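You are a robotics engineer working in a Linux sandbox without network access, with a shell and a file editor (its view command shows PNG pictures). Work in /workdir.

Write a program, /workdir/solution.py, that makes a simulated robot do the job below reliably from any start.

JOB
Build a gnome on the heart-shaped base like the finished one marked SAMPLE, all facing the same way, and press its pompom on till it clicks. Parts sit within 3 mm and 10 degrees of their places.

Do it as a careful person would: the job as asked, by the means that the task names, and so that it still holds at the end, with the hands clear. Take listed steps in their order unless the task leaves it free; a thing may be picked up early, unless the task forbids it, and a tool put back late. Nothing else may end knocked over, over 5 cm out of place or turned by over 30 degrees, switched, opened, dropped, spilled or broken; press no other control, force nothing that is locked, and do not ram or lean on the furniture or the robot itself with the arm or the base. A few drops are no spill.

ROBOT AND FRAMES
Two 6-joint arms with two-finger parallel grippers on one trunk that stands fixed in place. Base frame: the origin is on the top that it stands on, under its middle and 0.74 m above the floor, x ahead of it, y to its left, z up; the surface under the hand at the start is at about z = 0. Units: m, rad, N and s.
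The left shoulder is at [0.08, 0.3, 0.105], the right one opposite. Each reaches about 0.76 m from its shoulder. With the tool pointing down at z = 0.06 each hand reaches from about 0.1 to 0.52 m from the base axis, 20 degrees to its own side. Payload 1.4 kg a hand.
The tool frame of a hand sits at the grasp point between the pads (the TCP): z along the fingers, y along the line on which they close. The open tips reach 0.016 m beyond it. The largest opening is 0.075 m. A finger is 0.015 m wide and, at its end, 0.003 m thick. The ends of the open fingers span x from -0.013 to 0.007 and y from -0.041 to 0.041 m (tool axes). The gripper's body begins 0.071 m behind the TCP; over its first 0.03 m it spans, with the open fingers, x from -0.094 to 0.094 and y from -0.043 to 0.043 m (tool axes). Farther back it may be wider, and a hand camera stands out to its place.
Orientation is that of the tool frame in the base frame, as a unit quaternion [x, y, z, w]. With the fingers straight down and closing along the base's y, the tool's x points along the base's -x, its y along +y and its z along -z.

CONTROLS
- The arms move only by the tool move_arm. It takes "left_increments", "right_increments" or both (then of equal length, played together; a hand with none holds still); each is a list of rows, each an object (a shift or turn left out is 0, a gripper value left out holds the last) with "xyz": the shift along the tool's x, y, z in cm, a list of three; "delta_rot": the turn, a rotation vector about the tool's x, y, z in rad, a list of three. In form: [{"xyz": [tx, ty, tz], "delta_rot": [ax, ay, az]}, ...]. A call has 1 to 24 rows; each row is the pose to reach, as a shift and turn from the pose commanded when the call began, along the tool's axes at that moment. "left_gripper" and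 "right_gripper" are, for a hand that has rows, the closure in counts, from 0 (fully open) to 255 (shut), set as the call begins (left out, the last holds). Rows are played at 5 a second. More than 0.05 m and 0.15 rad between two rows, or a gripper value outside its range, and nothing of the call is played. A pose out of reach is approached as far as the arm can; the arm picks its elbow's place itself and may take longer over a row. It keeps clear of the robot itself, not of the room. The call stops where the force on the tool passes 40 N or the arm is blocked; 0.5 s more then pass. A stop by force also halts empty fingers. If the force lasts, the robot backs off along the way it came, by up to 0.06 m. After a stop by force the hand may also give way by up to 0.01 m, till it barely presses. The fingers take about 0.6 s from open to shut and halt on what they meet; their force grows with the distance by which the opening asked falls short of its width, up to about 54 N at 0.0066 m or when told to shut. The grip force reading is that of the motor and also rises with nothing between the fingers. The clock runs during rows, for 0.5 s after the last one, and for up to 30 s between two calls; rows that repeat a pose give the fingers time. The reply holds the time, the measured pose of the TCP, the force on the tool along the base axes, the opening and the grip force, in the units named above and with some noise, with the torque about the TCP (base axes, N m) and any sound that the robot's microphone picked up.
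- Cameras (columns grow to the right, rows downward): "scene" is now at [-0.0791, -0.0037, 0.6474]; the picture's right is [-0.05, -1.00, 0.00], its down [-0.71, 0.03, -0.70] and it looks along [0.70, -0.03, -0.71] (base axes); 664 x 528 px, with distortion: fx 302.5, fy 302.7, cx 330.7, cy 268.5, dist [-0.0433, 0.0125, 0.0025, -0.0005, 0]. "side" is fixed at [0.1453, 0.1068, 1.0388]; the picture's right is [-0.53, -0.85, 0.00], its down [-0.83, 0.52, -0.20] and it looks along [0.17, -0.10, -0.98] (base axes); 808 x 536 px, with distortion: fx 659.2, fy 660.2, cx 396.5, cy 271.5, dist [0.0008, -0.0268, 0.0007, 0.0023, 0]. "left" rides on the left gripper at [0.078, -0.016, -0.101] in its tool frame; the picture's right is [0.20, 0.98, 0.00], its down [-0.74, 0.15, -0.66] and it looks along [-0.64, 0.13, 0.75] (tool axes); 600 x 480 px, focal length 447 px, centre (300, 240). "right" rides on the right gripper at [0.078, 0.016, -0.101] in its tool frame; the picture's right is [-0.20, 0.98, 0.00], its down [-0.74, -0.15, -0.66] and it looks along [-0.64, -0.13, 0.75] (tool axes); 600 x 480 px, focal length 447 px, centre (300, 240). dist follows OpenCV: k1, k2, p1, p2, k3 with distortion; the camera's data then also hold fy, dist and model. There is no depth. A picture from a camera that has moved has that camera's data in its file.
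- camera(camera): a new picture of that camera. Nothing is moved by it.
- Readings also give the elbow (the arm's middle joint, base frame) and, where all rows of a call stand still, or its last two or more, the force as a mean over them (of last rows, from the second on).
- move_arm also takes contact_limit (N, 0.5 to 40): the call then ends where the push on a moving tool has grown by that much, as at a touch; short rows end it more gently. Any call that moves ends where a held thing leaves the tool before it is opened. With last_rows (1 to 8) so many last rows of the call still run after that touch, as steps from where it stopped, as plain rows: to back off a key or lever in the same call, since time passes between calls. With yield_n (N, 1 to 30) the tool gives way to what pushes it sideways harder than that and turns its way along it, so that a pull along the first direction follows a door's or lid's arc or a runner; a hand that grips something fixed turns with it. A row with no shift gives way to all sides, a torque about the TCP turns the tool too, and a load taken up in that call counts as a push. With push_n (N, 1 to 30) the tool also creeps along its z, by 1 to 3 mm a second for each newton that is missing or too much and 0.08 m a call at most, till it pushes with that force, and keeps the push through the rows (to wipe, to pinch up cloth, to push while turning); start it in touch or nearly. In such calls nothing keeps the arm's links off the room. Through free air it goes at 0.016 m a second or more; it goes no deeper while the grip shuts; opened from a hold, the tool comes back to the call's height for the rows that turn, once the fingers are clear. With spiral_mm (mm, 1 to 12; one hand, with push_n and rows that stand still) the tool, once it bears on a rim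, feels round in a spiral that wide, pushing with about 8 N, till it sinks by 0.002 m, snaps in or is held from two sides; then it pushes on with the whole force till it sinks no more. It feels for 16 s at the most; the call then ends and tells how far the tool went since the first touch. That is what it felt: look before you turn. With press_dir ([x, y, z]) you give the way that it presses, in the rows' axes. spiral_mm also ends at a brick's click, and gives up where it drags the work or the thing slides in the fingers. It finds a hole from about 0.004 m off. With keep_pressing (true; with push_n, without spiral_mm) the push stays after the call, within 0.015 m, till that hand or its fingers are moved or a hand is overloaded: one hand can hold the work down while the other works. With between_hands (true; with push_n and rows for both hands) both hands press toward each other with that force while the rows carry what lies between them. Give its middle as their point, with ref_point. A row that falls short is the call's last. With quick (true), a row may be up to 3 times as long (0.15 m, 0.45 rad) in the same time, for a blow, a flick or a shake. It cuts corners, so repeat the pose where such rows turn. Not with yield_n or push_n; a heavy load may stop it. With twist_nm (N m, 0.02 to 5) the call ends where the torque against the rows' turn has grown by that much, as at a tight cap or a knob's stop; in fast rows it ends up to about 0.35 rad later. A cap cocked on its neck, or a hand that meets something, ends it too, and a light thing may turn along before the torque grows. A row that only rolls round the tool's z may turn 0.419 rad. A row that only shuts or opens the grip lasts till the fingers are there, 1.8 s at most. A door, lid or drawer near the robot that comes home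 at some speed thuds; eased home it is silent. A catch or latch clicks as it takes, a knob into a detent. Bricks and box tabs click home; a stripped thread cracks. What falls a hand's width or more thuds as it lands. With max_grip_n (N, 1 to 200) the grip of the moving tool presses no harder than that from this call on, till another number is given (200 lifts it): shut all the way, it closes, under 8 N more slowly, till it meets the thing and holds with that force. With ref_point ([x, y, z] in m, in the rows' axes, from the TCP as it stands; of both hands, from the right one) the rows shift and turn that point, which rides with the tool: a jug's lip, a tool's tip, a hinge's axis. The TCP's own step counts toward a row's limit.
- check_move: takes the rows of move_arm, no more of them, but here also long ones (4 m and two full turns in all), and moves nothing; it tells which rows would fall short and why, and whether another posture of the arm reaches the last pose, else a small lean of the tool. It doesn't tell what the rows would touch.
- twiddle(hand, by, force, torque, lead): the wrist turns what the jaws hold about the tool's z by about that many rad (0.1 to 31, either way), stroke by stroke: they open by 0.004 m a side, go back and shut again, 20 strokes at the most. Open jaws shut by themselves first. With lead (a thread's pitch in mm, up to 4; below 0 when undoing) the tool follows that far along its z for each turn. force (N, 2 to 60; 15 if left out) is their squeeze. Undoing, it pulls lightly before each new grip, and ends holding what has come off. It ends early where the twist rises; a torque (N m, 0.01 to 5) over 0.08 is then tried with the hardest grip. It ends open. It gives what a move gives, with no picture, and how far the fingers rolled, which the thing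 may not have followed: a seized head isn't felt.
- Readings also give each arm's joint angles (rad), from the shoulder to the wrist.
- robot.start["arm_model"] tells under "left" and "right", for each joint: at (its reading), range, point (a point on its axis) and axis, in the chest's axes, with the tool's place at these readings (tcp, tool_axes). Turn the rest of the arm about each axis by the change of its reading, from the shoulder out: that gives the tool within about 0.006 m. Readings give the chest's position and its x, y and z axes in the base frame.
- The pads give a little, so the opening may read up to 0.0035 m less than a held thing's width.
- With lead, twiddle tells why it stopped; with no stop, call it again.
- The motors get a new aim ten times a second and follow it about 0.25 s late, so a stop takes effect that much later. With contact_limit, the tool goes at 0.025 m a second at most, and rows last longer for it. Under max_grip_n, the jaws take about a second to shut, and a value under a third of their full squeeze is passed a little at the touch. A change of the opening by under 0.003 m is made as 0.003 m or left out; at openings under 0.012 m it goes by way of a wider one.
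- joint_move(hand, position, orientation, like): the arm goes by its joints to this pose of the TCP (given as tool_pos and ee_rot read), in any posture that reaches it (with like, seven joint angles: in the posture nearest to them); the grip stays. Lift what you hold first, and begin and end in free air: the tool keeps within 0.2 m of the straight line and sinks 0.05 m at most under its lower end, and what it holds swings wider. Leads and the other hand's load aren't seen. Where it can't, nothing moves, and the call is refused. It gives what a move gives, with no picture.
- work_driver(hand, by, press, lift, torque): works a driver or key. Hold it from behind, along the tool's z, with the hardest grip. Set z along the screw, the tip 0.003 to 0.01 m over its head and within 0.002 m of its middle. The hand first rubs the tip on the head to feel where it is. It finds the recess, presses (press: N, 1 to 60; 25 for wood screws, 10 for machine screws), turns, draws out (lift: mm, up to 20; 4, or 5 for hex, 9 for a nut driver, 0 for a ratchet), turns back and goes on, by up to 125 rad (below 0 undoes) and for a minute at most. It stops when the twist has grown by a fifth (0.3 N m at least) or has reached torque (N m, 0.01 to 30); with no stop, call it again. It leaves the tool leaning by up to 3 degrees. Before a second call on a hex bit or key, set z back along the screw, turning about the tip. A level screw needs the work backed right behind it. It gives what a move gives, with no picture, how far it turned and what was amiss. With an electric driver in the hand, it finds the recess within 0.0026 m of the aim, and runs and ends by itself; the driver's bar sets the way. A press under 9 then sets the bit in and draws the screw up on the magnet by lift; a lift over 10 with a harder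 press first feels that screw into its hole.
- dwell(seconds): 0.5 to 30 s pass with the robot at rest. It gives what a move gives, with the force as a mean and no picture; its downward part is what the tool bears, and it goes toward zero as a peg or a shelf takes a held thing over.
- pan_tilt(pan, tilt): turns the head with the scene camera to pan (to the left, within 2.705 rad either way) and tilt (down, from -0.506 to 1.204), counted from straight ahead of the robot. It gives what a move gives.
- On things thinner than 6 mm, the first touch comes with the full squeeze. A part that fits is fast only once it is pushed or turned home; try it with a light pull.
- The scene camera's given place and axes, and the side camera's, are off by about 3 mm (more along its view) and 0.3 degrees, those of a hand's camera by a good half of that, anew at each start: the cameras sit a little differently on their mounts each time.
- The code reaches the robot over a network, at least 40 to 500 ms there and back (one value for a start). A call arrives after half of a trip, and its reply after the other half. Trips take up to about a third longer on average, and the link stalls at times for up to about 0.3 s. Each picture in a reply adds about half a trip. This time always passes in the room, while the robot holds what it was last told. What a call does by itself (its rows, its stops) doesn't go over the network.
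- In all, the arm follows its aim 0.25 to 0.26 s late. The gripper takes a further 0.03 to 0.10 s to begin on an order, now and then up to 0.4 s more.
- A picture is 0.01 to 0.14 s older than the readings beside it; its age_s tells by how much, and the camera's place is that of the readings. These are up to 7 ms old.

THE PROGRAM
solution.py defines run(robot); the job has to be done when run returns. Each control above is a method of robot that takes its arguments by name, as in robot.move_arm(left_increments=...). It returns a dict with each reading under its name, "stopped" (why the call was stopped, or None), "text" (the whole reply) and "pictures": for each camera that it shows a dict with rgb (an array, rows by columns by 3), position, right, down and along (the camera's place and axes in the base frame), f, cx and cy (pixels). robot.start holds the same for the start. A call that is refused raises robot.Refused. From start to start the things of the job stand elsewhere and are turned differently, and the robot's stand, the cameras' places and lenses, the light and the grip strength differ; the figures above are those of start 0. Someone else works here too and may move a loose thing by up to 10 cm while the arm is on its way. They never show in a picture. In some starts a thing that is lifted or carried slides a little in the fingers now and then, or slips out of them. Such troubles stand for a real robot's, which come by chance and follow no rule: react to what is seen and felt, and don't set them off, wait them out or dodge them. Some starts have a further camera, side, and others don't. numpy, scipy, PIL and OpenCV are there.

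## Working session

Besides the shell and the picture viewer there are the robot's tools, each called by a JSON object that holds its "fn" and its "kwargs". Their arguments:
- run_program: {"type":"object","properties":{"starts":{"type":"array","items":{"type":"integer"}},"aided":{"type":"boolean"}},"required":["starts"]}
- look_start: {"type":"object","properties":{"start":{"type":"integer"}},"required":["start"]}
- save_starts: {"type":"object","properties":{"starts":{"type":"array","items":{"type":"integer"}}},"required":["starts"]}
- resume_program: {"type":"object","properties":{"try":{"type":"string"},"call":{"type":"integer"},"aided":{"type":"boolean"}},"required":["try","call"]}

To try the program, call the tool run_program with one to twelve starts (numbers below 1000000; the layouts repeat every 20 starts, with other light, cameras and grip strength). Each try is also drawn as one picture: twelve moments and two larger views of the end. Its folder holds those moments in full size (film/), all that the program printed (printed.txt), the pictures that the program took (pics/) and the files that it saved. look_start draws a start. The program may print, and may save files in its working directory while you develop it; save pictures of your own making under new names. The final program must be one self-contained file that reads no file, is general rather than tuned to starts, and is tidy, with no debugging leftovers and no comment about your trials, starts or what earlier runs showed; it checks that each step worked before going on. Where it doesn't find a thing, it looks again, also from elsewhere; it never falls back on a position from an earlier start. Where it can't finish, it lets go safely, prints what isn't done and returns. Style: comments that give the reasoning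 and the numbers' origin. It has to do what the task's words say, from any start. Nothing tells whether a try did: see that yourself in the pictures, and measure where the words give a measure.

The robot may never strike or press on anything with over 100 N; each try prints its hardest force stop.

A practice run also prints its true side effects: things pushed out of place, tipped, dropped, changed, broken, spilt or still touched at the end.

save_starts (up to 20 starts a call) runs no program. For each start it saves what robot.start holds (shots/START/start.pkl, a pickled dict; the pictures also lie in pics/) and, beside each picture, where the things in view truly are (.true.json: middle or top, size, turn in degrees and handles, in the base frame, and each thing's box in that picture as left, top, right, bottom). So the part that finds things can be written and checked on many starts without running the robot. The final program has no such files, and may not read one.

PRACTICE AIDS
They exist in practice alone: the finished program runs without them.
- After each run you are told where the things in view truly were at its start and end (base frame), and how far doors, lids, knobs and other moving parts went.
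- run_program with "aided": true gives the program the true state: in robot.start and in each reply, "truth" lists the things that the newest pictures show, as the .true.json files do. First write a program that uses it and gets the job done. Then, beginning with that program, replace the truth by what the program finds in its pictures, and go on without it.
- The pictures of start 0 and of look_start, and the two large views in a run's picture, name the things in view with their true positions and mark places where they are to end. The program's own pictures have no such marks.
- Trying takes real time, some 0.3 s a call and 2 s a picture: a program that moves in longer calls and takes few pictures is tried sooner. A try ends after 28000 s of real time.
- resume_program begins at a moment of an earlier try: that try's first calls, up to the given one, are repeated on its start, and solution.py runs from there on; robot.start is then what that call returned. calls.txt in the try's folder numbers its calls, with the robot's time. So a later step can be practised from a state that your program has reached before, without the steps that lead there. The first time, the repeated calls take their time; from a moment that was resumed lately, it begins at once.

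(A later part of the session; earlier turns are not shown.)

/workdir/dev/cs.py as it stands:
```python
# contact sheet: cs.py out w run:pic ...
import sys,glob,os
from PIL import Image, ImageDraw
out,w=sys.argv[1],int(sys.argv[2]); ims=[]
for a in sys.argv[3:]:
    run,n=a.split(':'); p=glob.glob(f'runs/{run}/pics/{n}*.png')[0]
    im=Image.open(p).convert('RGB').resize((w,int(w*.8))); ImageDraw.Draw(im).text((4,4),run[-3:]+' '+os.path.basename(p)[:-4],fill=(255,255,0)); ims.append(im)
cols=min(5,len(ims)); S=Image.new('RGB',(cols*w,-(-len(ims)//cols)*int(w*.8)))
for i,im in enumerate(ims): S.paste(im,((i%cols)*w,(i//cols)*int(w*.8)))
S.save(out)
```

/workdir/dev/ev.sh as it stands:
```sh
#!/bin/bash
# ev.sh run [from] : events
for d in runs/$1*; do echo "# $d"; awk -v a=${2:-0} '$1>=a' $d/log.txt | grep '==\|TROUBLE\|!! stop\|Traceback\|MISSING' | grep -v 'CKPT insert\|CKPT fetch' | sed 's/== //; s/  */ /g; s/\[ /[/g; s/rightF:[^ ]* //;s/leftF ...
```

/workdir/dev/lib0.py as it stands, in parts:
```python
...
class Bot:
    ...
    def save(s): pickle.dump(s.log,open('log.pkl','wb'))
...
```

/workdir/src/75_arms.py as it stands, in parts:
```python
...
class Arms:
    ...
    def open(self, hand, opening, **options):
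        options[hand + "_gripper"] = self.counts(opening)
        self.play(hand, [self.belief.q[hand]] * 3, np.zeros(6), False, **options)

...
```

```bash
cd /workdir && W=150 dev/ev.sh 073 | grep -v "CKPT" | grep "^#\|SLID\|IN HAND\|PUT BACK\|TROUBLE\|END\|stop" ; cat dev/meas067.py | head -70; cat dev/final.py
```

```text
# runs/073_start60
 76 165 SLID on post shoes w 40.7 -> 8.8
 76 165 TROUBLE slid
173 463 SLID on post body w 54.1 -> 12.1
173 463 TROUBLE slid
232 585 SLID on post beard w 43.6 -> 8.8
232 585 TROUBLE slid
390 954 SLID on post hat w 44.9 -> 38.9
390 954 TROUBLE slid
392 957 IN HAND True [-1.3 -0.8 -16.3] [-0.3 -0.3 1.8] at [379 -95 151] tilt 1 yaw -101 true [374 -94 150] tilt 0
398 972 PUT BACK, held now None
526 1174 END None
# runs/073_start63
 56 126 SLID on post shoes w 40.3 -> 11.5
 56 126 TROUBLE slid
113 272 SLID on post body w 53.6 -> 0.0
113 272 TROUBLE slid
172 401 SLID on post beard w 43.5 -> 8.6
172 401 TROUBLE slid
426 950 SLID on post hat w 44.5 -> 39.7
426 950 TROUBLE slid
428 953 IN HAND True [-0.9 -1.3 -14.9] [0.8 -0.5 -0.5] at [335 23 151] tilt 2 yaw -74 true [337 24 150] tilt 0
434 970 PUT BACK, held now None
531 1138 END None
# runs/073_start74
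 73 147 SLID on post shoes w 40.6 -> 8.8
 73 147 TROUBLE slid
142 388 SLID on post body w 53.9 -> 8.6
142 388 TROUBLE slid
197 514 SLID on post beard w 43.7 -> 8.8
197 514 TROUBLE slid
362 985 SLID on post hat w 44.2 -> 40.8
362 985 TROUBLE slid
364 987 IN HAND True [0.2 0.2 -11.0] [0.4 -0.4 0.5] at [345 38 151] tilt 0 yaw -117 true [354 37 150] tilt 0
371 1006 PUT BACK, held now None
518 1271 END None
# runs/073_start91
 45 84 SLID on post shoes w 41.0 -> 8.7
 45 84 TROUBLE slid
135 339 SLID on post body w 53.4 -> 11.8
135 339 TROUBLE slid
193 457 SLID on post beard w 43.5 -> 8.7
193 457 TROUBLE slid
350 901 SLID on post hat w 44.6 -> 39.7
350 901 TROUBLE slid
352 903 IN HAND True [-1.0 -1.2 -14.8] [-0.4 0.4 0.3] at [336 -9 151] tilt 0 yaw -100 true [340 -5 150] tilt 0
359 920 PUT BACK, held now None
503 1167 END None
import numpy as np
# base xy,yaw | shoes | body | beard | nose | hat | stake | pompom | sample yaw   (mm, deg; from the run's "truly, at the end")
R={
240:[(357,-79,-105),(367,-66,-106),(378,-70,161),(369,-67,-105),(346,-61),(378,-70,-105),(372,-137,-105),(378,-70),-103],
241:[(262,-73,-74),(264,-58,-73),(276,-55,-78),(267,-58,-74),(244,-64),(276,-55,-74),(306,-115,-74),(276,-55),-73],
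242:[(308,-53,-79),(311,-39,-79),(324,-36,-78),(314,-38,-79),(290,-43),(323,-36,-79),(348,-98,-79),(323,-36),-80],
243:[(304,17,-74),(306,32,-74),(318,36,-74),(308,34,-75),(285,27),(318,36,-74),(347,-24,-74),(318,36),-74],
244:[(357,-122,-78),(360,-107,-78),(372,-105,-81),(362,-107,-78),(339,-112),(372,-105,-80),(397,-166,-78),(372,-105),-79],
245:[(327,-72,-68),(327,-57,-69),(338,-52,-68),(329,-56,-68),(308,-65),(338,-52,-69),(374,-109,-68),(338,-53),-69],
246:[(305,27,-97),(312,39,-97),(325,38,-97),(315,40,-99),(292,43),(325,38,-97),(328,-29,-97),(325,38),-98],
247:[(306,-39,-88),(310,-24,-88),(323,-24,-89),(313,-24,-88),(290,-25),(323,-24,-88),(337,-89,-88),(323,-24),-88],
248:[(257,-31,-112),(268,-20,-113),(279,-25,-114),(270,-21,-112),(249,-12),(279,-24,-112),(266,-90,-112),(279,-24),-112],
249:[(305,29,-104),(314,42,-104),(326,38,-104),(317,40,-105),(294,47),(326,38,-104),(321,-29,-104),(326,38),-104]}
N=['shoes','body','beard','nose','hat','stake','pompom']
nom=dict(shoes=(-14,6),body=(-14,18),beard=(-14,8),nose=(-14,-15),hat=(-14,18),stake=(52,30.2),pompom=(-14,18))
for s,r in R.items():
    b=r[0]; a=np.radians(b[2]); M=np.array([[np.cos(a),np.sin(a)],[-np.sin(a),np.cos(a)]]); o=[]
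    for n,p in zip(N,r[1:8]):
        d=M@(np.array(p[:2])-b[:2])-nom[n]; o.append('%s %.1f'%(n,np.hypot(*d))+('/%+d'%((p[2]-b[2]+180)%360-180) if len(p)>2 else ''))
    print(s,'base vs sample %+d |'%(b[2]-r[8]),' '.join(o))
import glob
s=''.join(open(f).read() for f in sorted(glob.glob('src/*.py'))); compile(s,'s','exec'); open('solution.py','w').write(s)
```

View /workdir/runs/073_start60/film.png

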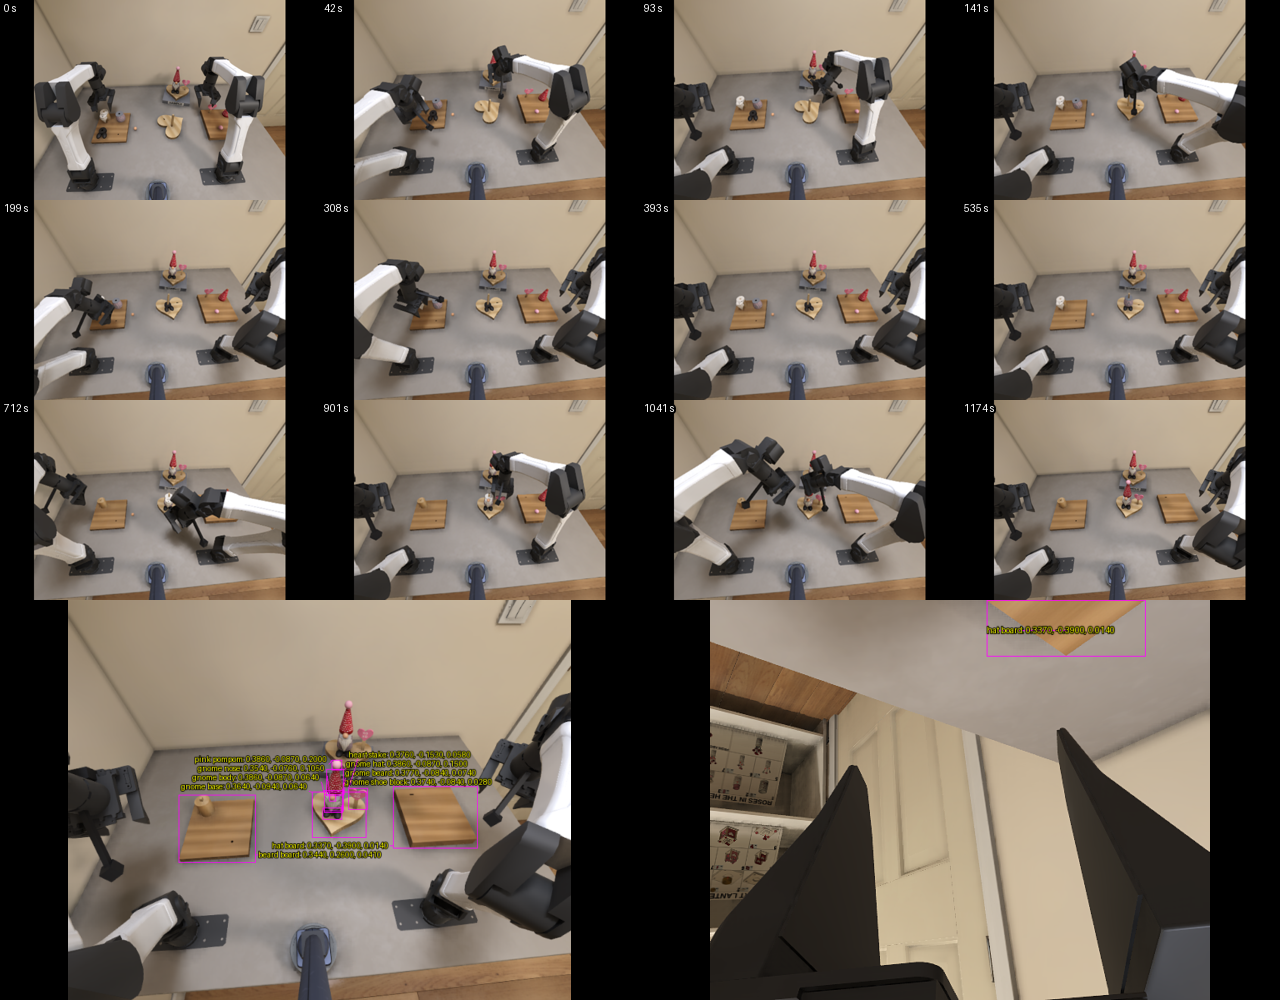

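```bash
cd /workdir && python3 dev/final.py && awk 'length>120' solution.py | wc -l && wc -l solution.py && md5sum solution.py && (python3 -m pyflakes solution.py 2>&1 | head) ; grep -n -i "truth\|open(\"\|pickle\|say(\|start [0-9]\|trial\|debug" solution.py | head; diff bak/final_067.py solution.py; cp solution.py bak/final_074.py; rm -rf bak/src074; cp -r src bak/src074
```

```text
0
2816 solution.py
f9913d3b603968b2c89d655ea874d434  solution.py
python3.13: No module named pyflakes
981:        eye, trials = self.pose(camera), []
988:            trial, picture.tied = deepcopy(self), set()
989:            merits = {name: trial.see(picture, camera, name, leeways[name]) for name in sorted(order, key=first.__ne__)}
991:            trials.append((score - 0.03 * len(trials), trial, {name for name in order if merits[name]}))
994:        _, trial, seen = max(trials, key=lambda trial: trial[0], default=(0, self, set()))
995:        self.__dict__ = trial.__dict__
2361a2362,2379
>     def find_in_hand(self, hand):
>         """Learn how far a part has slid down between the fingers. It is lost if their camera doesn't show it."""
>         belief, name, camera, fits = self.belief, self.belief.held(hand), hand + " camera", []
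>         picture, down = self.picture(hand), -belief.pose(hand)[2, :3]
>         for depth in np.arange(0, 0.08, 0.004):
>             slid = deepcopy(belief)
>             slid.place(name, hand, shifted(belief.local[name], depth * down), SLIDE)
>             merit = slid.see(picture, camera, name)
>             shown = outline(picture, slid.pose(camera), slid.model(name), slid.pose(name), slid.screens(name))[0]
>             # A short piece of outline fits by chance more easily than a long one.
>             fits.append((merit * np.sqrt(len(shown)), slid.local[name]))
>         score, local = max(fits, key=lambda fit: fit[0])
>         if score:
>             belief.place(name, hand, local, SLIDE)
>             self.lost.discard(name)
>         else:
>             self.lost.add(name)
> 
2404c2422,2423
<         self.straightenings = dict.fromkeys(UNTHREADED, 0)
---
>         # What each hand's opening read when it took hold, and how often a part has been put straight.
>         self.widths, self.straightenings = {}, dict.fromkeys(UNTHREADED, 0)
2419c2438
<         width = arms.shut(hand, GRIP_FORCE)
---
>         width = self.widths[hand] = arms.shut(hand, GRIP_FORCE)
2664a2684,2720
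>     def put_back(self, hand):
>         """Stand a part in its stock again, if the hand can as it holds it, so that it may be taken anew."""
>         belief, arms, name = self.belief, self.arms, self.belief.held(hand)
>         board, spot = STOCK[name]
> 
>         def tool():
>             return belief.pose(board) @ offset(spot) @ inv(belief.local[name])
> 
>         if norm(twist_to(tool(), belief.pose(hand))[:3]) > HEADROOM:
>             postures = column(belief, hand, tool(), (0, HEADROOM))
>             if not postures or Room(belief, hand, loaded=False).clearance(postures).min() < 0.002:
>                 return
>             arms.rise(hand, headroom(belief, hand), 0.015)
>             arms.go(hand, postures[1])
>             self.expect(hand, name)
>         arms.glide(hand, tool(), 0.006, free=False)
>         self.release(name, hand, board)
>         belief.place(name, board, offset(spot), NUDGE)
>         self.unsure.add(name)
> 
>     def check_hold(self, hand):
>         """Feel whether a part is still held as it was taken, and if not, deal with its slip."""
>         belief, name = self.belief, self.belief.held(hand)
>         before, width = self.widths[hand], self.arms.shut(hand, GRIP_FORCE)
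>         # Jaws that have lost a part may have closed on the post, which is 12.7 mm across its corners.
>         if width < min(0.014, before / 2):
>             belief.remove(name)
>             self.lost.add(name)
>             # It may have upset other parts in its fall.
>             self.unsure |= set(SEAT) - (self.seated - UNTHREADED)
>         elif abs(width - before) > 0.002:
>             # Body and hat taper, so the jaws may catch them again as they slip, but only near their tops.
>             self.widths[hand] = width
>             self.find_in_hand(hand)
>             if name in {"body", "hat"} - self.lost and not self.ways_out:
>                 self.put_back(hand)
> 
2676,2680c2732,2733
<             elif name and arms.shut(hand, GRIP_FORCE) < 0.002:
<                 # It may have upset other parts in its fall.
<                 belief.remove(name)
<                 self.lost.add(name)
<                 self.unsure |= set(SEAT) - (self.seated - UNTHREADED)
---
>             elif name:
>                 self.check_hold(hand)
```

{"fn": "run_program", "kwargs": {"starts": [250,251,252,253,254,255,256,257,258,259]}}

```text
start 250: the program ran to its end; ended at 588 s after 339 calls; force stops 0; side effects: none; picture: runs/074_start250/film.png
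truly, at the start (base frame, m): gnome base middle [0.25, -0.113, 0.064], turned -67.0 degrees; gnome shoe block middle [0.255, 0.315, 0.023], turned -96.0 degrees; gnome body middle [0.342, 0.215, 0.043], turned -96.0 degrees; gnome beard middle [0.352, 0.304, 0.052], turned -96.0 degrees; gnome nose middle [0.238, 0.226, 0.02], turned -96.0 degrees; gnome hat middle [0.354, -0.448, 0.075], turned -88.0 degrees; heart stake middle [0.371, -0.348, 0.054], turned -88.0 degrees; pink pompom middle [0.252, -0.376, 0.04], turned -88.0 degrees; beard board middle [0.297, 0.265, 0.041], turned -96.0 degrees; sample gnome middle [0.507, -0.238, 0.121], turned -91.0 degrees; hat board middle [0.298, -0.395, 0.014], turned -88.0 degrees
truly, at the end (base frame, m): gnome base middle [0.251, -0.112, 0.064], turned -91.0 degrees; gnome shoe block middle [0.258, -0.098, 0.028], turned -90.0 degrees; gnome body middle [0.27, -0.098, 0.064], turned -91.0 degrees; gnome beard middle [0.26, -0.098, 0.074], turned -90.0 degrees; gnome nose middle [0.237, -0.098, 0.105], turned -120.0 degrees; gnome hat middle [0.27, -0.098, 0.15], turned -91.0 degrees; heart stake middle [0.281, -0.164, 0.058], turned -91.0 degrees; pink pompom middle [0.27, -0.098, 0.2], turned -1.0 degrees; hat board middle [0.298, -0.395, 0.014], turned -88.0 degrees; beard board middle [0.297, 0.265, 0.041], turned -96.0 degrees; sample gnome middle [0.507, -0.238, 0.121], turned -91.0 degrees
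The gnome is built and its pompom has clicked.

start 251: the program ran to its end; ended at 549 s after 343 calls; force stops 0; side effects: none; picture: runs/074_start251/film.png
truly, at the start (base frame, m): gnome base middle [0.319, -0.017, 0.064], turned -126.0 degrees; gnome shoe block middle [0.297, 0.305, 0.023], turned -90.0 degrees; gnome body middle [0.395, 0.215, 0.043], turned -90.0 degrees; gnome beard middle [0.395, 0.305, 0.052], turned -90.0 degrees; gnome nose middle [0.29, 0.215, 0.02], turned -90.0 degrees; gnome hat middle [0.377, -0.471, 0.075], turned -100.0 degrees; heart stake middle [0.413, -0.376, 0.054], turned -100.0 degrees; pink pompom middle [0.291, -0.379, 0.04], turned -100.0 degrees; beard board middle [0.345, 0.26, 0.041], turned -90.0 degrees; hat board middle [0.332, -0.407, 0.014], turned -100.0 degrees; sample gnome middle [0.57, -0.234, 0.121], turned -99.0 degrees
truly, at the end (base frame, m): gnome base middle [0.319, -0.018, 0.064], turned -99.0 degrees; gnome shoe block middle [0.328, -0.006, 0.028], turned -100.0 degrees; gnome body middle [0.34, -0.007, 0.064], turned -99.0 degrees; gnome beard middle [0.33, -0.006, 0.074], turned -99.0 degrees; gnome nose middle [0.306, -0.003, 0.105], turned -116.0 degrees; gnome hat middle [0.34, -0.008, 0.15], turned -99.0 degrees; heart stake middle [0.34, -0.074, 0.058], turned -100.0 degrees; pink pompom middle [0.34, -0.008, 0.2], turned -25.0 degrees; hat board middle [0.332, -0.407, 0.014], turned -100.0 degrees; beard board middle [0.345, 0.26, 0.041], turned -90.0 degrees; sample gnome middle [0.57, -0.234, 0.121], turned -99.0 degrees
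The gnome is built and its pompom has clicked.

start 252: the program ran to its end; ended at 527 s after 331 calls; force stops 0; side effects: none; picture: runs/074_start252/film.png
truly, at the start (base frame, m): gnome base middle [0.341, -0.064, 0.064], turned 152.0 degrees; gnome shoe block middle [0.297, 0.305, 0.023], turned -90.0 degrees; gnome body middle [0.395, 0.215, 0.043], turned -90.0 degrees; gnome beard middle [0.395, 0.305, 0.052], turned -90.0 degrees; gnome nose middle [0.175, 0.1, 0.013], turned 146.0 degrees; gnome hat middle [0.383, -0.371, 0.075], turned -101.0 degrees; heart stake middle [0.421, -0.276, 0.054], turned -101.0 degrees; pink pompom middle [0.299, -0.278, 0.04], turned -101.0 degrees; beard board middle [0.345, 0.26, 0.041], turned -90.0 degrees; hat board middle [0.34, -0.306, 0.014], turned -101.0 degrees; sample gnome middle [0.604, -0.189, 0.121], turned -94.0 degrees
truly, at the end (base frame, m): gnome base middle [0.347, -0.064, 0.064], turned -95.0 degrees; gnome shoe block middle [0.353, -0.051, 0.028], turned -95.0 degrees; gnome body middle [0.366, -0.052, 0.064], turned -100.0 degrees; gnome beard middle [0.356, -0.051, 0.074], turned -96.0 degrees; gnome nose middle [0.332, -0.049, 0.105], turned 105.0 degrees; gnome hat middle [0.366, -0.053, 0.15], turned -95.0 degrees; heart stake middle [0.371, -0.119, 0.058], turned -95.0 degrees; pink pompom middle [0.366, -0.053, 0.2], turned -66.0 degrees; hat board middle [0.34, -0.306, 0.014], turned -101.0 degrees; beard board middle [0.345, 0.26, 0.041], turned -90.0 degrees
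The gnome is built and its pompom has clicked.

start 253: the program ran to its end; ended at 904 s after 471 calls; force stops 0; side effects: none; picture: runs/074_start253/film.png
truly, at the start (base frame, m): gnome base middle [0.316, 0.003, 0.064], turned 49.0 degrees; gnome shoe block middle [0.297, 0.355, 0.023], turned -90.0 degrees; gnome body middle [0.395, 0.265, 0.043], turned -90.0 degrees; gnome beard middle [0.395, 0.355, 0.052], turned -90.0 degrees; gnome nose middle [0.196, 0.176, 0.013], turned 39.0 degrees; gnome hat middle [0.382, -0.32, 0.075], turned -81.0 degrees; heart stake middle [0.387, -0.219, 0.054], turned -81.0 degrees; pink pompom middle [0.272, -0.261, 0.04], turned -81.0 degrees; beard board middle [0.345, 0.31, 0.041], turned -90.0 degrees; hat board middle [0.32, -0.274, 0.014], turned -81.0 degrees; sample gnome middle [0.564, -0.187, 0.121], turned -84.0 degrees
truly, at the end (base frame, m): gnome base middle [0.318, 0.013, 0.064], turned -85.0 degrees; gnome shoe block middle [0.323, 0.028, 0.028], turned -85.0 degrees; gnome body middle [0.335, 0.028, 0.064], turned -86.0 degrees; gnome beard middle [0.325, 0.028, 0.074], turned -85.0 degrees; gnome nose middle [0.302, 0.025, 0.105], turned 86.0 degrees; gnome hat middle [0.335, 0.028, 0.15], turned -88.0 degrees; heart stake middle [0.353, -0.037, 0.058], turned -86.0 degrees; pink pompom middle [0.335, 0.028, 0.2], turned 1.0 degrees; beard board middle [0.344, 0.31, 0.041], turned -90.0 degrees; hat board middle [0.32, -0.274, 0.014], turned -81.0 degrees
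The gnome is built and its pompom has clicked.

start 254: the program ran to its end; ended at 803 s after 403 calls; force stops 0; side effects: none; picture: runs/074_start254/film.png
truly, at the start (base frame, m): gnome base middle [0.336, 0.029, 0.064], turned 177.0 degrees; gnome shoe block middle [0.301, 0.367, 0.023], turned -101.0 degrees; gnome body middle [0.38, 0.261, 0.043], turned -101.0 degrees; gnome beard middle [0.397, 0.349, 0.052], turned -101.0 degrees; gnome nose middle [0.204, 0.07, 0.013], turned 17.0 degrees; gnome hat middle [0.374, -0.291, 0.075], turned -71.0 degrees; heart stake middle [0.359, -0.19, 0.054], turned -71.0 degrees; pink pompom middle [0.255, -0.253, 0.04], turned -71.0 degrees; beard board middle [0.34, 0.314, 0.041], turned -101.0 degrees; hat board middle [0.304, -0.257, 0.014], turned -71.0 degrees; sample gnome middle [0.586, -0.139, 0.121], turned -117.0 degrees
truly, at the end (base frame, m): gnome base middle [0.34, 0.035, 0.064], turned -119.0 degrees; gnome shoe block middle [0.351, 0.044, 0.028], turned -119.0 degrees; gnome body middle [0.362, 0.039, 0.064], turned -119.0 degrees; gnome beard middle [0.353, 0.043, 0.074], turned -117.0 degrees; gnome nose middle [0.332, 0.053, 0.105], turned 34.0 degrees; gnome hat middle [0.362, 0.038, 0.15], turned -120.0 degrees; heart stake middle [0.341, -0.025, 0.058], turned -119.0 degrees; pink pompom middle [0.362, 0.038, 0.2], turned -44.0 degrees; beard board middle [0.339, 0.314, 0.041], turned -101.0 degrees; hat board middle [0.304, -0.257, 0.014], turned -71.0 degrees
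The gnome is built and its pompom has clicked.

start 255: the program ran to its end; ended at 579 s after 353 calls; force stops 0; side effects: none; picture: runs/074_start255/film.png
truly, at the start (base frame, m): gnome base middle [0.26, -0.064, 0.064], turned -46.0 degrees; gnome shoe block middle [0.25, 0.267, 0.023], turned -98.0 degrees; gnome body middle [0.335, 0.165, 0.043], turned -98.0 degrees; gnome beard middle [0.347, 0.254, 0.052], turned -98.0 degrees; gnome nose middle [0.231, 0.179, 0.02], turned -98.0 degrees; gnome hat middle [0.32, -0.427, 0.075], turned -102.0 degrees; heart stake middle [0.36, -0.333, 0.054], turned -102.0 degrees; pink pompom middle [0.238, -0.333, 0.04], turned -102.0 degrees; beard board middle [0.291, 0.217, 0.041], turned -98.0 degrees; hat board middle [0.278, -0.362, 0.014], turned -102.0 degrees; sample gnome middle [0.562, -0.296, 0.121], turned -95.0 degrees
truly, at the end (base frame, m): gnome base middle [0.265, -0.059, 0.064], turned -95.0 degrees; gnome shoe block middle [0.273, -0.045, 0.028], turned -95.0 degrees; gnome body middle [0.285, -0.046, 0.064], turned -95.0 degrees; gnome beard middle [0.275, -0.045, 0.074], turned -97.0 degrees; gnome nose middle [0.252, -0.042, 0.105], turned -140.0 degrees; gnome hat middle [0.285, -0.046, 0.15], turned -96.0 degrees; heart stake middle [0.291, -0.113, 0.058], turned -95.0 degrees; pink pompom middle [0.285, -0.046, 0.2], turned -80.0 degrees; hat board middle [0.278, -0.362, 0.014], turned -102.0 degrees; beard board middle [0.291, 0.216, 0.041], turned -98.0 degrees; sample gnome middle [0.562, -0.296, 0.121], turned -95.0 degrees
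The gnome is built and its pompom has clicked.

start 256: the program ran to its end; ended at 707 s after 386 calls; force stops 0; side effects: none; picture: runs/074_start256/film.png
truly, at the start (base frame, m): gnome base middle [0.353, -0.159, 0.064], turned 67.0 degrees; gnome shoe block middle [0.296, 0.261, 0.023], turned -102.0 degrees; gnome body middle [0.373, 0.152, 0.043], turned -102.0 degrees; gnome beard middle [0.392, 0.24, 0.052], turned -102.0 degrees; gnome nose middle [0.31, -0.012, 0.013], turned 117.0 degrees; gnome hat middle [0.397, -0.489, 0.075], turned -95.0 degrees; heart stake middle [0.424, -0.391, 0.054], turned -95.0 degrees; pink pompom middle [0.303, -0.406, 0.04], turned -95.0 degrees; beard board middle [0.333, 0.207, 0.041], turned -102.0 degrees; hat board middle [0.347, -0.429, 0.014], turned -95.0 degrees; sample gnome middle [0.621, -0.215, 0.121], turned -84.0 degrees
truly, at the end (base frame, m): gnome base middle [0.352, -0.159, 0.064], turned -84.0 degrees; gnome shoe block middle [0.356, -0.144, 0.028], turned -85.0 degrees; gnome body middle [0.369, -0.143, 0.064], turned -84.0 degrees; gnome beard middle [0.359, -0.144, 0.074], turned -85.0 degrees; gnome nose middle [0.335, -0.146, 0.105], turned 96.0 degrees; gnome hat middle [0.369, -0.143, 0.15], turned -85.0 degrees; heart stake middle [0.387, -0.208, 0.058], turned -84.0 degrees; pink pompom middle [0.369, -0.143, 0.2], turned -53.0 degrees; hat board middle [0.347, -0.429, 0.014], turned -95.0 degrees; beard board middle [0.333, 0.207, 0.041], turned -102.0 degrees
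The gnome is built and its pompom has clicked.

start 257: the program ran to its end; ended at 590 s after 360 calls; force stops 0; side effects: none; picture: runs/074_start257/film.png
truly, at the start (base frame, m): gnome base middle [0.268, -0.095, 0.064], turned -76.0 degrees; gnome shoe block middle [0.247, 0.255, 0.023], turned -90.0 degrees; gnome body middle [0.345, 0.165, 0.043], turned -90.0 degrees; gnome beard middle [0.345, 0.255, 0.052], turned -90.0 degrees; gnome nose middle [0.105, -0.017, 0.013], turned 100.0 degrees; gnome hat middle [0.318, -0.461, 0.075], turned -106.0 degrees; heart stake middle [0.364, -0.371, 0.054], turned -106.0 degrees; pink pompom middle [0.243, -0.362, 0.04], turned -106.0 degrees; beard board middle [0.295, 0.21, 0.041], turned -90.0 degrees; sample gnome middle [0.529, -0.333, 0.121], turned -76.0 degrees; hat board middle [0.28, -0.393, 0.014], turned -106.0 degrees
truly, at the end (base frame, m): gnome base middle [0.266, -0.093, 0.064], turned -77.0 degrees; gnome shoe block middle [0.268, -0.078, 0.028], turned -77.0 degrees; gnome body middle [0.281, -0.074, 0.064], turned -77.0 degrees; gnome beard middle [0.271, -0.077, 0.074], turned -77.0 degrees; gnome nose middle [0.248, -0.083, 0.105], turned -5.0 degrees; gnome hat middle [0.281, -0.075, 0.15], turned -76.0 degrees; heart stake middle [0.307, -0.136, 0.058], turned -77.0 degrees; pink pompom middle [0.281, -0.075, 0.2], turned -17.0 degrees; hat board middle [0.28, -0.393, 0.014], turned -106.0 degrees; beard board middle [0.295, 0.21, 0.041], turned -90.0 degrees; sample gnome middle [0.529, -0.333, 0.121], turned -76.0 degrees
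The gnome is built and its pompom has clicked.

start 258: the program ran to its end; ended at 872 s after 432 calls; force stops 0; side effects: none; picture: runs/074_start258/film.png
truly, at the start (base frame, m): gnome base middle [0.363, -0.055, 0.064], turned -176.0 degrees; gnome shoe block middle [0.297, 0.312, 0.023], turned -92.0 degrees; gnome body middle [0.391, 0.218, 0.043], turned -92.0 degrees; gnome beard middle [0.394, 0.308, 0.052], turned -92.0 degrees; gnome nose middle [0.379, 0.059, 0.013], turned 10.0 degrees; gnome hat middle [0.361, -0.368, 0.075], turned -93.0 degrees; heart stake middle [0.386, -0.27, 0.054], turned -93.0 degrees; pink pompom middle [0.265, -0.288, 0.04], turned -93.0 degrees; beard board middle [0.343, 0.265, 0.041], turned -92.0 degrees; hat board middle [0.309, -0.31, 0.014], turned -93.0 degrees; sample gnome middle [0.594, -0.277, 0.121], turned -63.0 degrees
truly, at the end (base frame, m): gnome base middle [0.366, -0.052, 0.064], turned -64.0 degrees; gnome shoe block middle [0.365, -0.037, 0.028], turned -64.0 degrees; gnome body middle [0.376, -0.032, 0.064], turned -63.0 degrees; gnome beard middle [0.367, -0.036, 0.074], turned -65.0 degrees; gnome nose middle [0.345, -0.045, 0.105], turned 98.0 degrees; gnome hat middle [0.376, -0.032, 0.15], turned -64.0 degrees; heart stake middle [0.416, -0.085, 0.058], turned -64.0 degrees; pink pompom middle [0.376, -0.032, 0.2], turned -35.0 degrees; hat board middle [0.309, -0.311, 0.014], turned -93.0 degrees; beard board middle [0.342, 0.265, 0.041], turned -92.0 degrees; sample gnome middle [0.594, -0.277, 0.121], turned -63.0 degrees
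The gnome is built and its pompom has clicked.

start 259: the program ran to its end; ended at 585 s after 376 calls; force stops 0; side effects: none; picture: runs/074_start259/film.png
truly, at the start (base frame, m): gnome base middle [0.312, -0.039, 0.064], turned 37.0 degrees; gnome shoe block middle [0.247, 0.355, 0.023], turned -90.0 degrees; gnome body middle [0.345, 0.265, 0.043], turned -90.0 degrees; gnome beard middle [0.345, 0.355, 0.052], turned -90.0 degrees; gnome nose middle [0.231, 0.115, 0.013], turned 17.0 degrees; gnome hat middle [0.303, -0.429, 0.075], turned -122.0 degrees; heart stake middle [0.372, -0.354, 0.054], turned -122.0 degrees; pink pompom middle [0.257, -0.312, 0.04], turned -122.0 degrees; beard board middle [0.295, 0.31, 0.041], turned -90.0 degrees; hat board middle [0.285, -0.353, 0.014], turned -122.0 degrees; sample gnome middle [0.528, -0.224, 0.121], turned -89.0 degrees
truly, at the end (base frame, m): gnome base middle [0.312, -0.04, 0.064], turned -90.0 degrees; gnome shoe block middle [0.318, -0.026, 0.028], turned -91.0 degrees; gnome body middle [0.331, -0.025, 0.064], turned -90.0 degrees; gnome beard middle [0.32, -0.026, 0.074], turned -91.0 degrees; gnome nose middle [0.297, -0.025, 0.105], turned 1.0 degrees; gnome hat middle [0.33, -0.026, 0.15], turned -88.0 degrees; heart stake middle [0.342, -0.092, 0.058], turned -90.0 degrees; pink pompom middle [0.33, -0.026, 0.2], turned -45.0 degrees; beard board middle [0.294, 0.31, 0.041], turned -90.0 degrees; hat board middle [0.285, -0.353, 0.014], turned -122.0 degrees; sample gnome middle [0.528, -0.224, 0.121], turned -89.0 degrees
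The gnome is built and its pompom has clicked.
```

```bash
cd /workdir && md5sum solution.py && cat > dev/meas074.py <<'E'
import numpy as np
# base xy,yaw | shoes | body | beard | nose | hat | stake | pompom | sample yaw | base at start   (mm, deg; from "truly, at the end")
R={
250:[(251,-112,-91),(258,-98,-90),(270,-98,-91),(260,-98,-90),(237,-98),(270,-98,-91),(281,-164,-91),(270,-98),-91,(250,-113)],
251:[(319,-18,-99),(328,-6,-100),(340,-7,-99),(330,-6,-99),(306,-3),(340,-8,-99),(340,-74,-100),(340,-8),-99,(319,-17)],
252:[(347,-64,-95),(353,-51,-95),(366,-52,-100),(356,-51,-96),(332,-49),(366,-53,-95),(371,-119,-95),(366,-53),-94,(341,-64)],
253:[(318,13,-85),(323,28,-85),(335,28,-86),(325,28,-85),(302,25),(335,28,-88),(353,-37,-86),(335,28),-84,(316,3)],
254:[(340,35,-119),(351,44,-119),(362,39,-119),(353,43,-117),(332,53),(362,38,-120),(341,-25,-119),(362,38),-117,(336,29)],
255:[(265,-59,-95),(273,-45,-95),(285,-46,-95),(275,-45,-97),(252,-42),(285,-46,-96),(291,-113,-95),(285,-46),-95,(260,-64)],
256:[(352,-159,-84),(356,-144,-85),(369,-143,-84),(359,-144,-85),(335,-146),(369,-143,-85),(387,-208,-84),(369,-143),-84,(353,-159)],
257:[(266,-93,-77),(268,-78,-77),(281,-74,-77),(271,-77,-77),(248,-83),(281,-75,-76),(307,-136,-77),(281,-75),-76,(268,-95)],
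258:[(366,-52,-64),(365,-37,-64),(376,-32,-63),(367,-36,-65),(345,-45),(376,-32,-64),(416,-85,-64),(376,-32),-63,(363,-55)],
259:[(312,-40,-90),(318,-26,-91),(331,-25,-90),(320,-26,-91),(297,-25),(330,-26,-88),(342,-92,-90),(330,-26),-89,(312,-39)]}
N=['shoes','body','beard','nose','hat','stake','pompom']
nom=dict(shoes=(-14,6),body=(-14,18),beard=(-14,8),nose=(-14,-15),hat=(-14,18),stake=(52,30.2),pompom=(-14,18))
for s,r in R.items():
    b=r[0]; a=np.radians(b[2]); M=np.array([[np.cos(a),np.sin(a)],[-np.sin(a),np.cos(a)]]); o=[]
    for n,p in zip(N,r[1:8]):
        d=M@(np.array(p[:2])-b[:2])-nom[n]; o.append('%s %.1f'%(n,np.hypot(*d))+('/%+d'%((p[2]-b[2]+180)%360-180) if len(p)>2 else ''))
    print(s,'base vs sample %+d, moved %.0f |'%(b[2]-r[8],np.hypot(*(np.array(b[:2])-r[9]))),' '.join(o))
E
python3 dev/meas074.py; head -12 runs/074_start253/calls.txt | cut -c1-200; for s in 250 251 252 253 254 255 256 257 258 259; do echo "$s: $(cut -d' ' -f1- runs/074_start$s/calls.txt | wc -l) lines, scene pics: $(ls runs/074_start$s/pics | grep 'scene.png' | sed 's/_scene.png//' | tr '\n' ' ')"; done; grep -il "left the tool\|thud" runs/074*/calls.txt runs/074*/printed.txt
```

```text
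f9913d3b603968b2c89d655ea874d434  solution.py
250 base vs sample +0, moved 1 | shoes 0.8/+1 body 0.8/+0 beard 0.8/+1 nose 0.8 hat 0.8/+0 stake 0.9/+0 pompom 0.8
251 base vs sample +0, moved 1 | shoes 1.3/-1 body 1.0/+0 beard 1.1/+0 nose 1.2 hat 1.4/+0 stake 0.7/-1 pompom 1.4
252 base vs sample -1, moved 6 | shoes 1.3/+0 body 0.4/-5 beard 0.3/-1 nose 1.3 hat 1.4/+0 stake 1.7/+0 pompom 1.4
253 base vs sample -1, moved 10 | shoes 0.6/+0 body 0.6/-1 beard 0.4/+0 nose 0.7 hat 0.6/-3 stake 0.9/-1 pompom 0.6
254 base vs sample -2, moved 7 | shoes 1.1/+0 body 0.7/+0 beard 0.9/+2 nose 2.3 hat 0.7/-1 stake 0.2/+0 pompom 0.7
255 base vs sample +0, moved 7 | shoes 1.0/+0 body 1.1/+0 beard 1.1/-2 nose 1.9 hat 1.1/-1 stake 0.6/+0 pompom 1.1
256 base vs sample +0, moved 1 | shoes 0.7/-1 body 0.6/+0 beard 0.6/-1 nose 0.9 hat 0.6/-1 stake 0.6/+0 pompom 0.6
257 base vs sample -1, moved 3 | shoes 0.7/+0 body 1.4/+0 beard 0.7/+0 nose 0.4 hat 0.7/+1 stake 0.9/+0 pompom 0.7
258 base vs sample -1, moved 4 | shoes 0.3/+0 body 0.5/+1 beard 0.1/-1 nose 1.7 hat 0.5/+0 stake 0.5/+0 pompom 0.5
259 base vs sample -1, moved 1 | shoes 0.0/-1 body 1.4/+0 beard 0.0/-1 nose 1.0 hat 0.0/+2 stake 0.2/+0 pompom 0.0
1 1.1 s move_arm
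2 4.6 s move_arm
3 5.7 s move_arm
4 8.8 s move_arm
5 10.1 s pan_tilt
6 10.2 s camera
7 20.9 s move_arm
8 21.0 s camera
9 27.3 s move_arm
10 27.5 s camera
11 33.0 s move_arm
12 33.2 s camera
250: 339 lines, scene pics: 000 007 
251: 343 lines, scene pics: 000 007 026 
252: 331 lines, scene pics: 000 007 026 
253: 471 lines, scene pics: 000 007 035 046 124 136 
254: 403 lines, scene pics: 000 007 027 163 173 330 
255: 353 lines, scene pics: 000 007 
256: 386 lines, scene pics: 000 007 026 
257: 360 lines, scene pics: 000 007 027 
258: 432 lines, scene pics: 000 007 027 344 350 
259: 376 lines, scene pics: 000 007 029 331 
```

```bash
cd /workdir && ls runs/074_start250/film | head -20 && python3 - <<'E'
from PIL import Image, ImageDraw
import glob
S=Image.new('RGB',(5*380,2*380))
for i,s in enumerate(range(250,260)):
    im=Image.open(f'runs/074_start{s}/film.png').convert('RGB').crop((68,600,571,1000)).resize((380,302))
    ImageDraw.Draw(im).text((4,4),str(s),fill=(255,255,0)); S.paste(im,((i%5)*380,(i//5)*302))
S.crop((0,0,1900,604)).save('/tmp/ends.png')
E
```

```text
00_0s.png
01_27s.png
02_55s.png
03_88s.png
04_119s.png
05_151s.png
06_190s.png
07_241s.png
08_301s.png
09_396s.png
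10_493s.png
11_588s.png
```

View /tmp/ends.png

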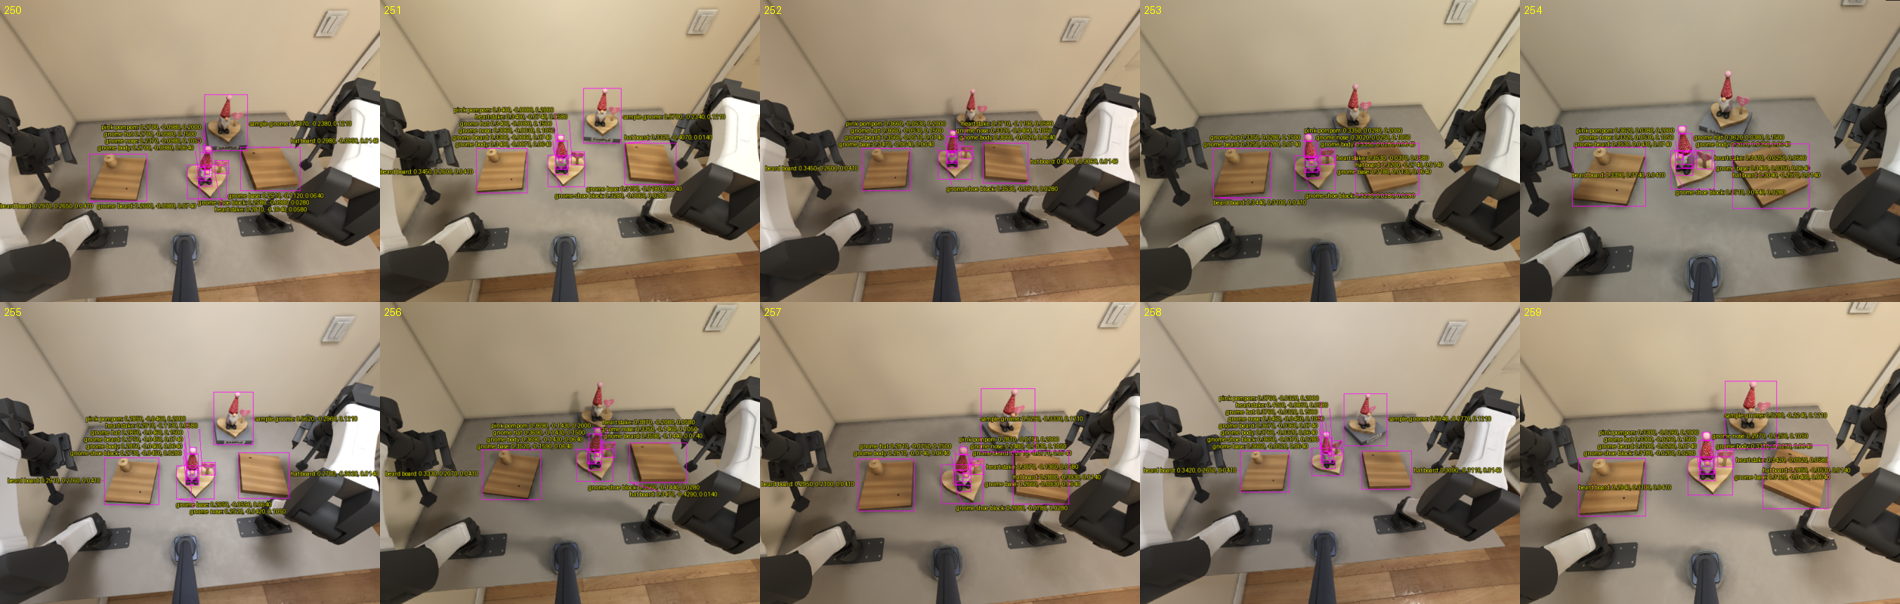

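```bash
cd /workdir && python3 dev/cs.py /tmp/b.png 380 074_start253:035 074_start253:046 074_start253:124 074_start253:136 074_start254:163 074_start254:173 074_start254:330 074_start258:344 074_start258:350 074_start259:331
```

```text
(no output)
```

View /tmp/b.png

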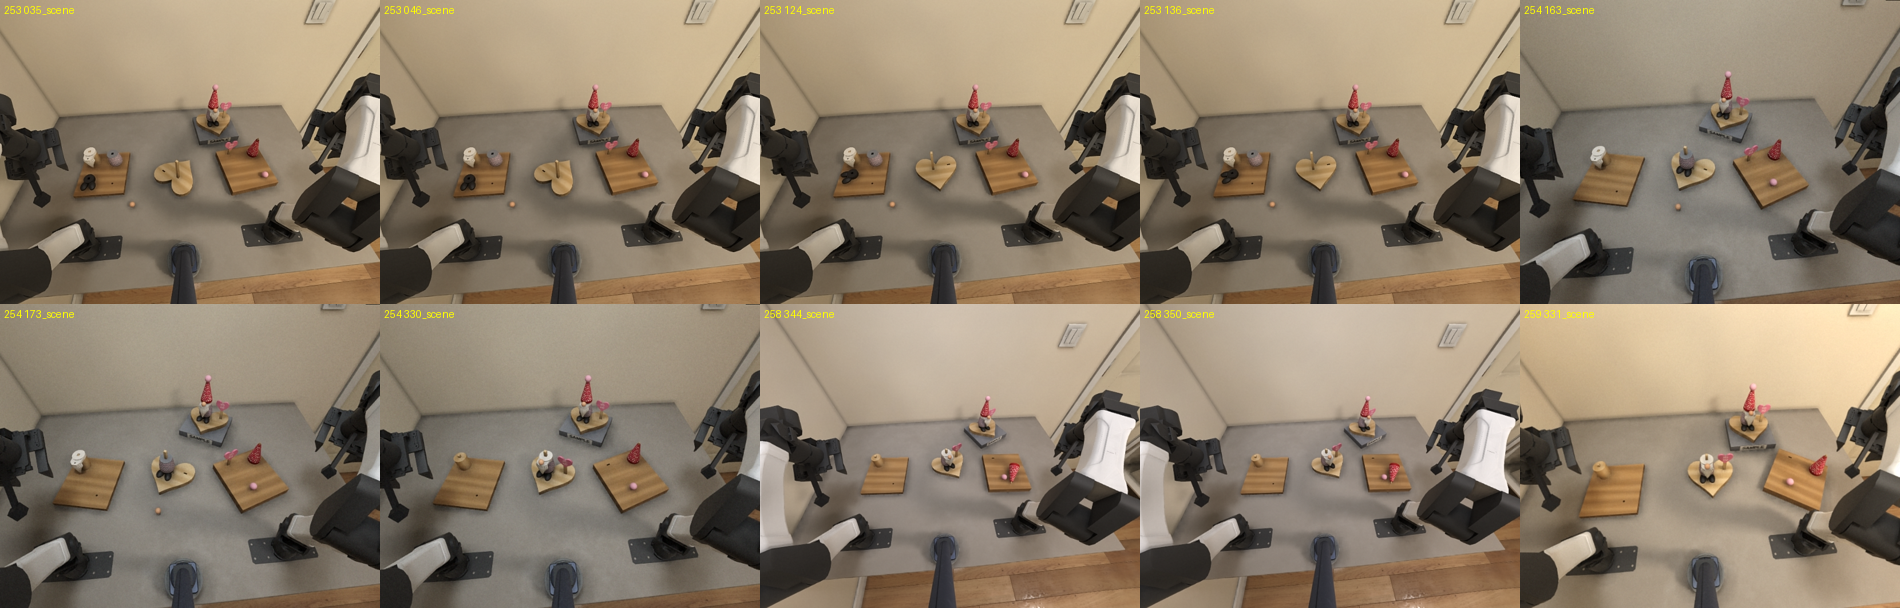

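```bash
cd /workdir && for a in "253 110 124" "254 150 163" "254 318 330" "258 328 344" "259 318 331" "253 20 35"; do set -- $a; echo "# $1: $(ls runs/074_start$1/pics | grep png | sed 's/.png//' | awk -F_ -v a=$2 -v b=$3 '$1+0>=a && $1+0<=b' | tr '\n' ' ')"; done; cat dev/recall.py; cat runs/074_start258/pics/$(ls runs/074_start258/pics | grep json | awk -F_ '$1+0>=330' | head -1)
```

```text
# 253: 111_left 116_left 124_scene 
# 254: 163_scene 
# 254: 318_right 330_scene 
# 258: 329_right 332_right 334_right 336_right 344_scene 
# 259: 318_right 323_right 331_scene 
# 253: 022_left 025_right 029_right 035_scene 
# recall.py run call: a solution.py that repeats that call and prints the reply's text
import sys,glob,pickle
D=pickle.load(open(glob.glob(f'runs/{sys.argv[1]}*/dbg.pkl')[0],'rb')); a=[a for n,a,r in D['moves'] if n==int(sys.argv[2])][0]
open('solution.py','w').write(f"def run(robot):\n    a={a!r}\n    print(robot.check_move(**a)['text'][:500]); t=robot.move_arm(**a)['text']; print([l[:400] for l in t.split('\\n') if 'reach' in l or 'row' in l])\n"); print(str(a)[:700])
{"position": [0.2311, -0.3463, 0.1036], "right": [0.195, 0.9693, 0.1494], "down": [0.0419, -0.1605, 0.9861], "along": [0.9799, -0.1861, -0.0719], "f": 447.1, "cx": 300.0, "cy": 240.0, "age_s": 0.035}
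```

```bash
cd /workdir && ls runs/074_start254/pics | grep png | sed 's/.png//' | awk -F_ '$1+0>=130 && $1+0<=185' | tr '\n' ' '; echo; sed -n '136,165p' runs/074_start254/calls.txt | tr '\n' ';'; echo; ls runs/074_start253/pics | grep png | sed 's/.png//' | awk -F_ '$1+0>=95 && $1+0<=124' | tr '\n' ' '; echo; ls runs/074_start254/pics | grep png | sed 's/.png//' | awk -F_ '$1+0>=300 && $1+0<=330' | tr '\n' ' '; echo; ls runs/074_start259/pics | grep png | sed 's/.png//' | awk -F_ '$1+0>=305 && $1+0<=340' | tr '\n' ' '; echo; sed -n '326,345p' runs/074_start258/calls.txt | tr '\n' ';'
```

```text
135_left 136_right 139_left 140_right 143_left 145_left 147_left 149_left 163_scene 165_left 167_right 170_right 173_scene 176_right 179_right 183_right 
136 279.1 s move_arm;137 279.4 s camera;138 284.8 s move_arm;139 285.2 s camera;140 288.4 s move_arm;141 288.8 s camera;142 293.3 s move_arm;143 296.6 s move_arm;144 297.0 s camera;145 304.7 s move_arm;146 307.3 s move_arm;147 307.8 s camera;148 313.8 s move_arm;149 314.1 s camera;150 337.5 s move_arm;151 339.0 s move_arm;152 339.3 s camera;153 369.2 s move_arm;154 369.5 s camera;155 374.6 s move_arm;156 375.0 s camera;157 393.7 s move_arm;158 394.1 s camera;159 396.2 s move_arm;160 396.6 s camera;161 398.6 s move_arm;162 398.9 s camera;163 400.8 s move_arm;164 401.1 s camera;165 403.1 s move_arm;
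099_right 104_left 106_left 109_left 111_left 116_left 124_scene 
302_right 303_left 306_right 309_right 311_right 313_right 318_right 330_scene 
309_right 312_right 314_right 316_right 318_right 323_right 331_scene 333_right 335_right 337_right 339_right 
326 636.5 s move_arm;327 636.9 s camera;328 644.1 s move_arm;329 648.2 s move_arm;330 654.0 s move_arm;331 655.9 s move_arm;332 656.3 s camera;333 657.0 s camera;334 657.8 s camera;335 664.2 s move_arm;336 666.0 s move_arm;337 672.5 s move_arm;338 677.1 s move_arm;339 682.9 s move_arm;340 688.6 s move_arm;341 690.2 s move_arm;342 690.7 s camera;343 691.5 s camera;344 693.5 s move_arm;345 694.0 s camera;
```

```bash
cd /workdir && python3 dev/cs.py /tmp/c.png 380 074_start253:104 074_start253:106 074_start253:109 074_start253:111 074_start253:116 074_start254:140 074_start254:143 074_start254:145 074_start254:147 074_start254:149 074_start254:306 074_start254:309 074_start254:311 074_start254:313 074_start254:318 074_start258:327 074_start258:329 074_start258:332 074_start258:334 074_start258:336 074_start259:312 074_start259:314 074_start259:316 074_start259:318 074_start259:323 2>&1 | tail -1; ls runs/074_start258/pics | grep png | sed 's/.png//' | awk -F_ '$1+0>=315 && $1+0<=344' | tr '\n' ' '
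```

```text
IndexError: list index out of range
318_right 319_left 324_right 325_left 329_right 332_right 334_right 336_right 344_scene 
```

```bash
cd /workdir && python3 dev/cs.py /tmp/c.png 380 074_start253:104 074_start253:106 074_start253:109 074_start253:111 074_start253:116 074_start254:140 074_start254:143 074_start254:145 074_start254:147 074_start254:149 074_start254:306 074_start254:309 074_start254:311 074_start254:313 074_start254:318 074_start258:325 074_start258:329 074_start258:332 074_start258:334 074_start258:336 074_start259:312 074_start259:314 074_start259:316 074_start259:318 074_start259:323
```

```text
(no output)
```

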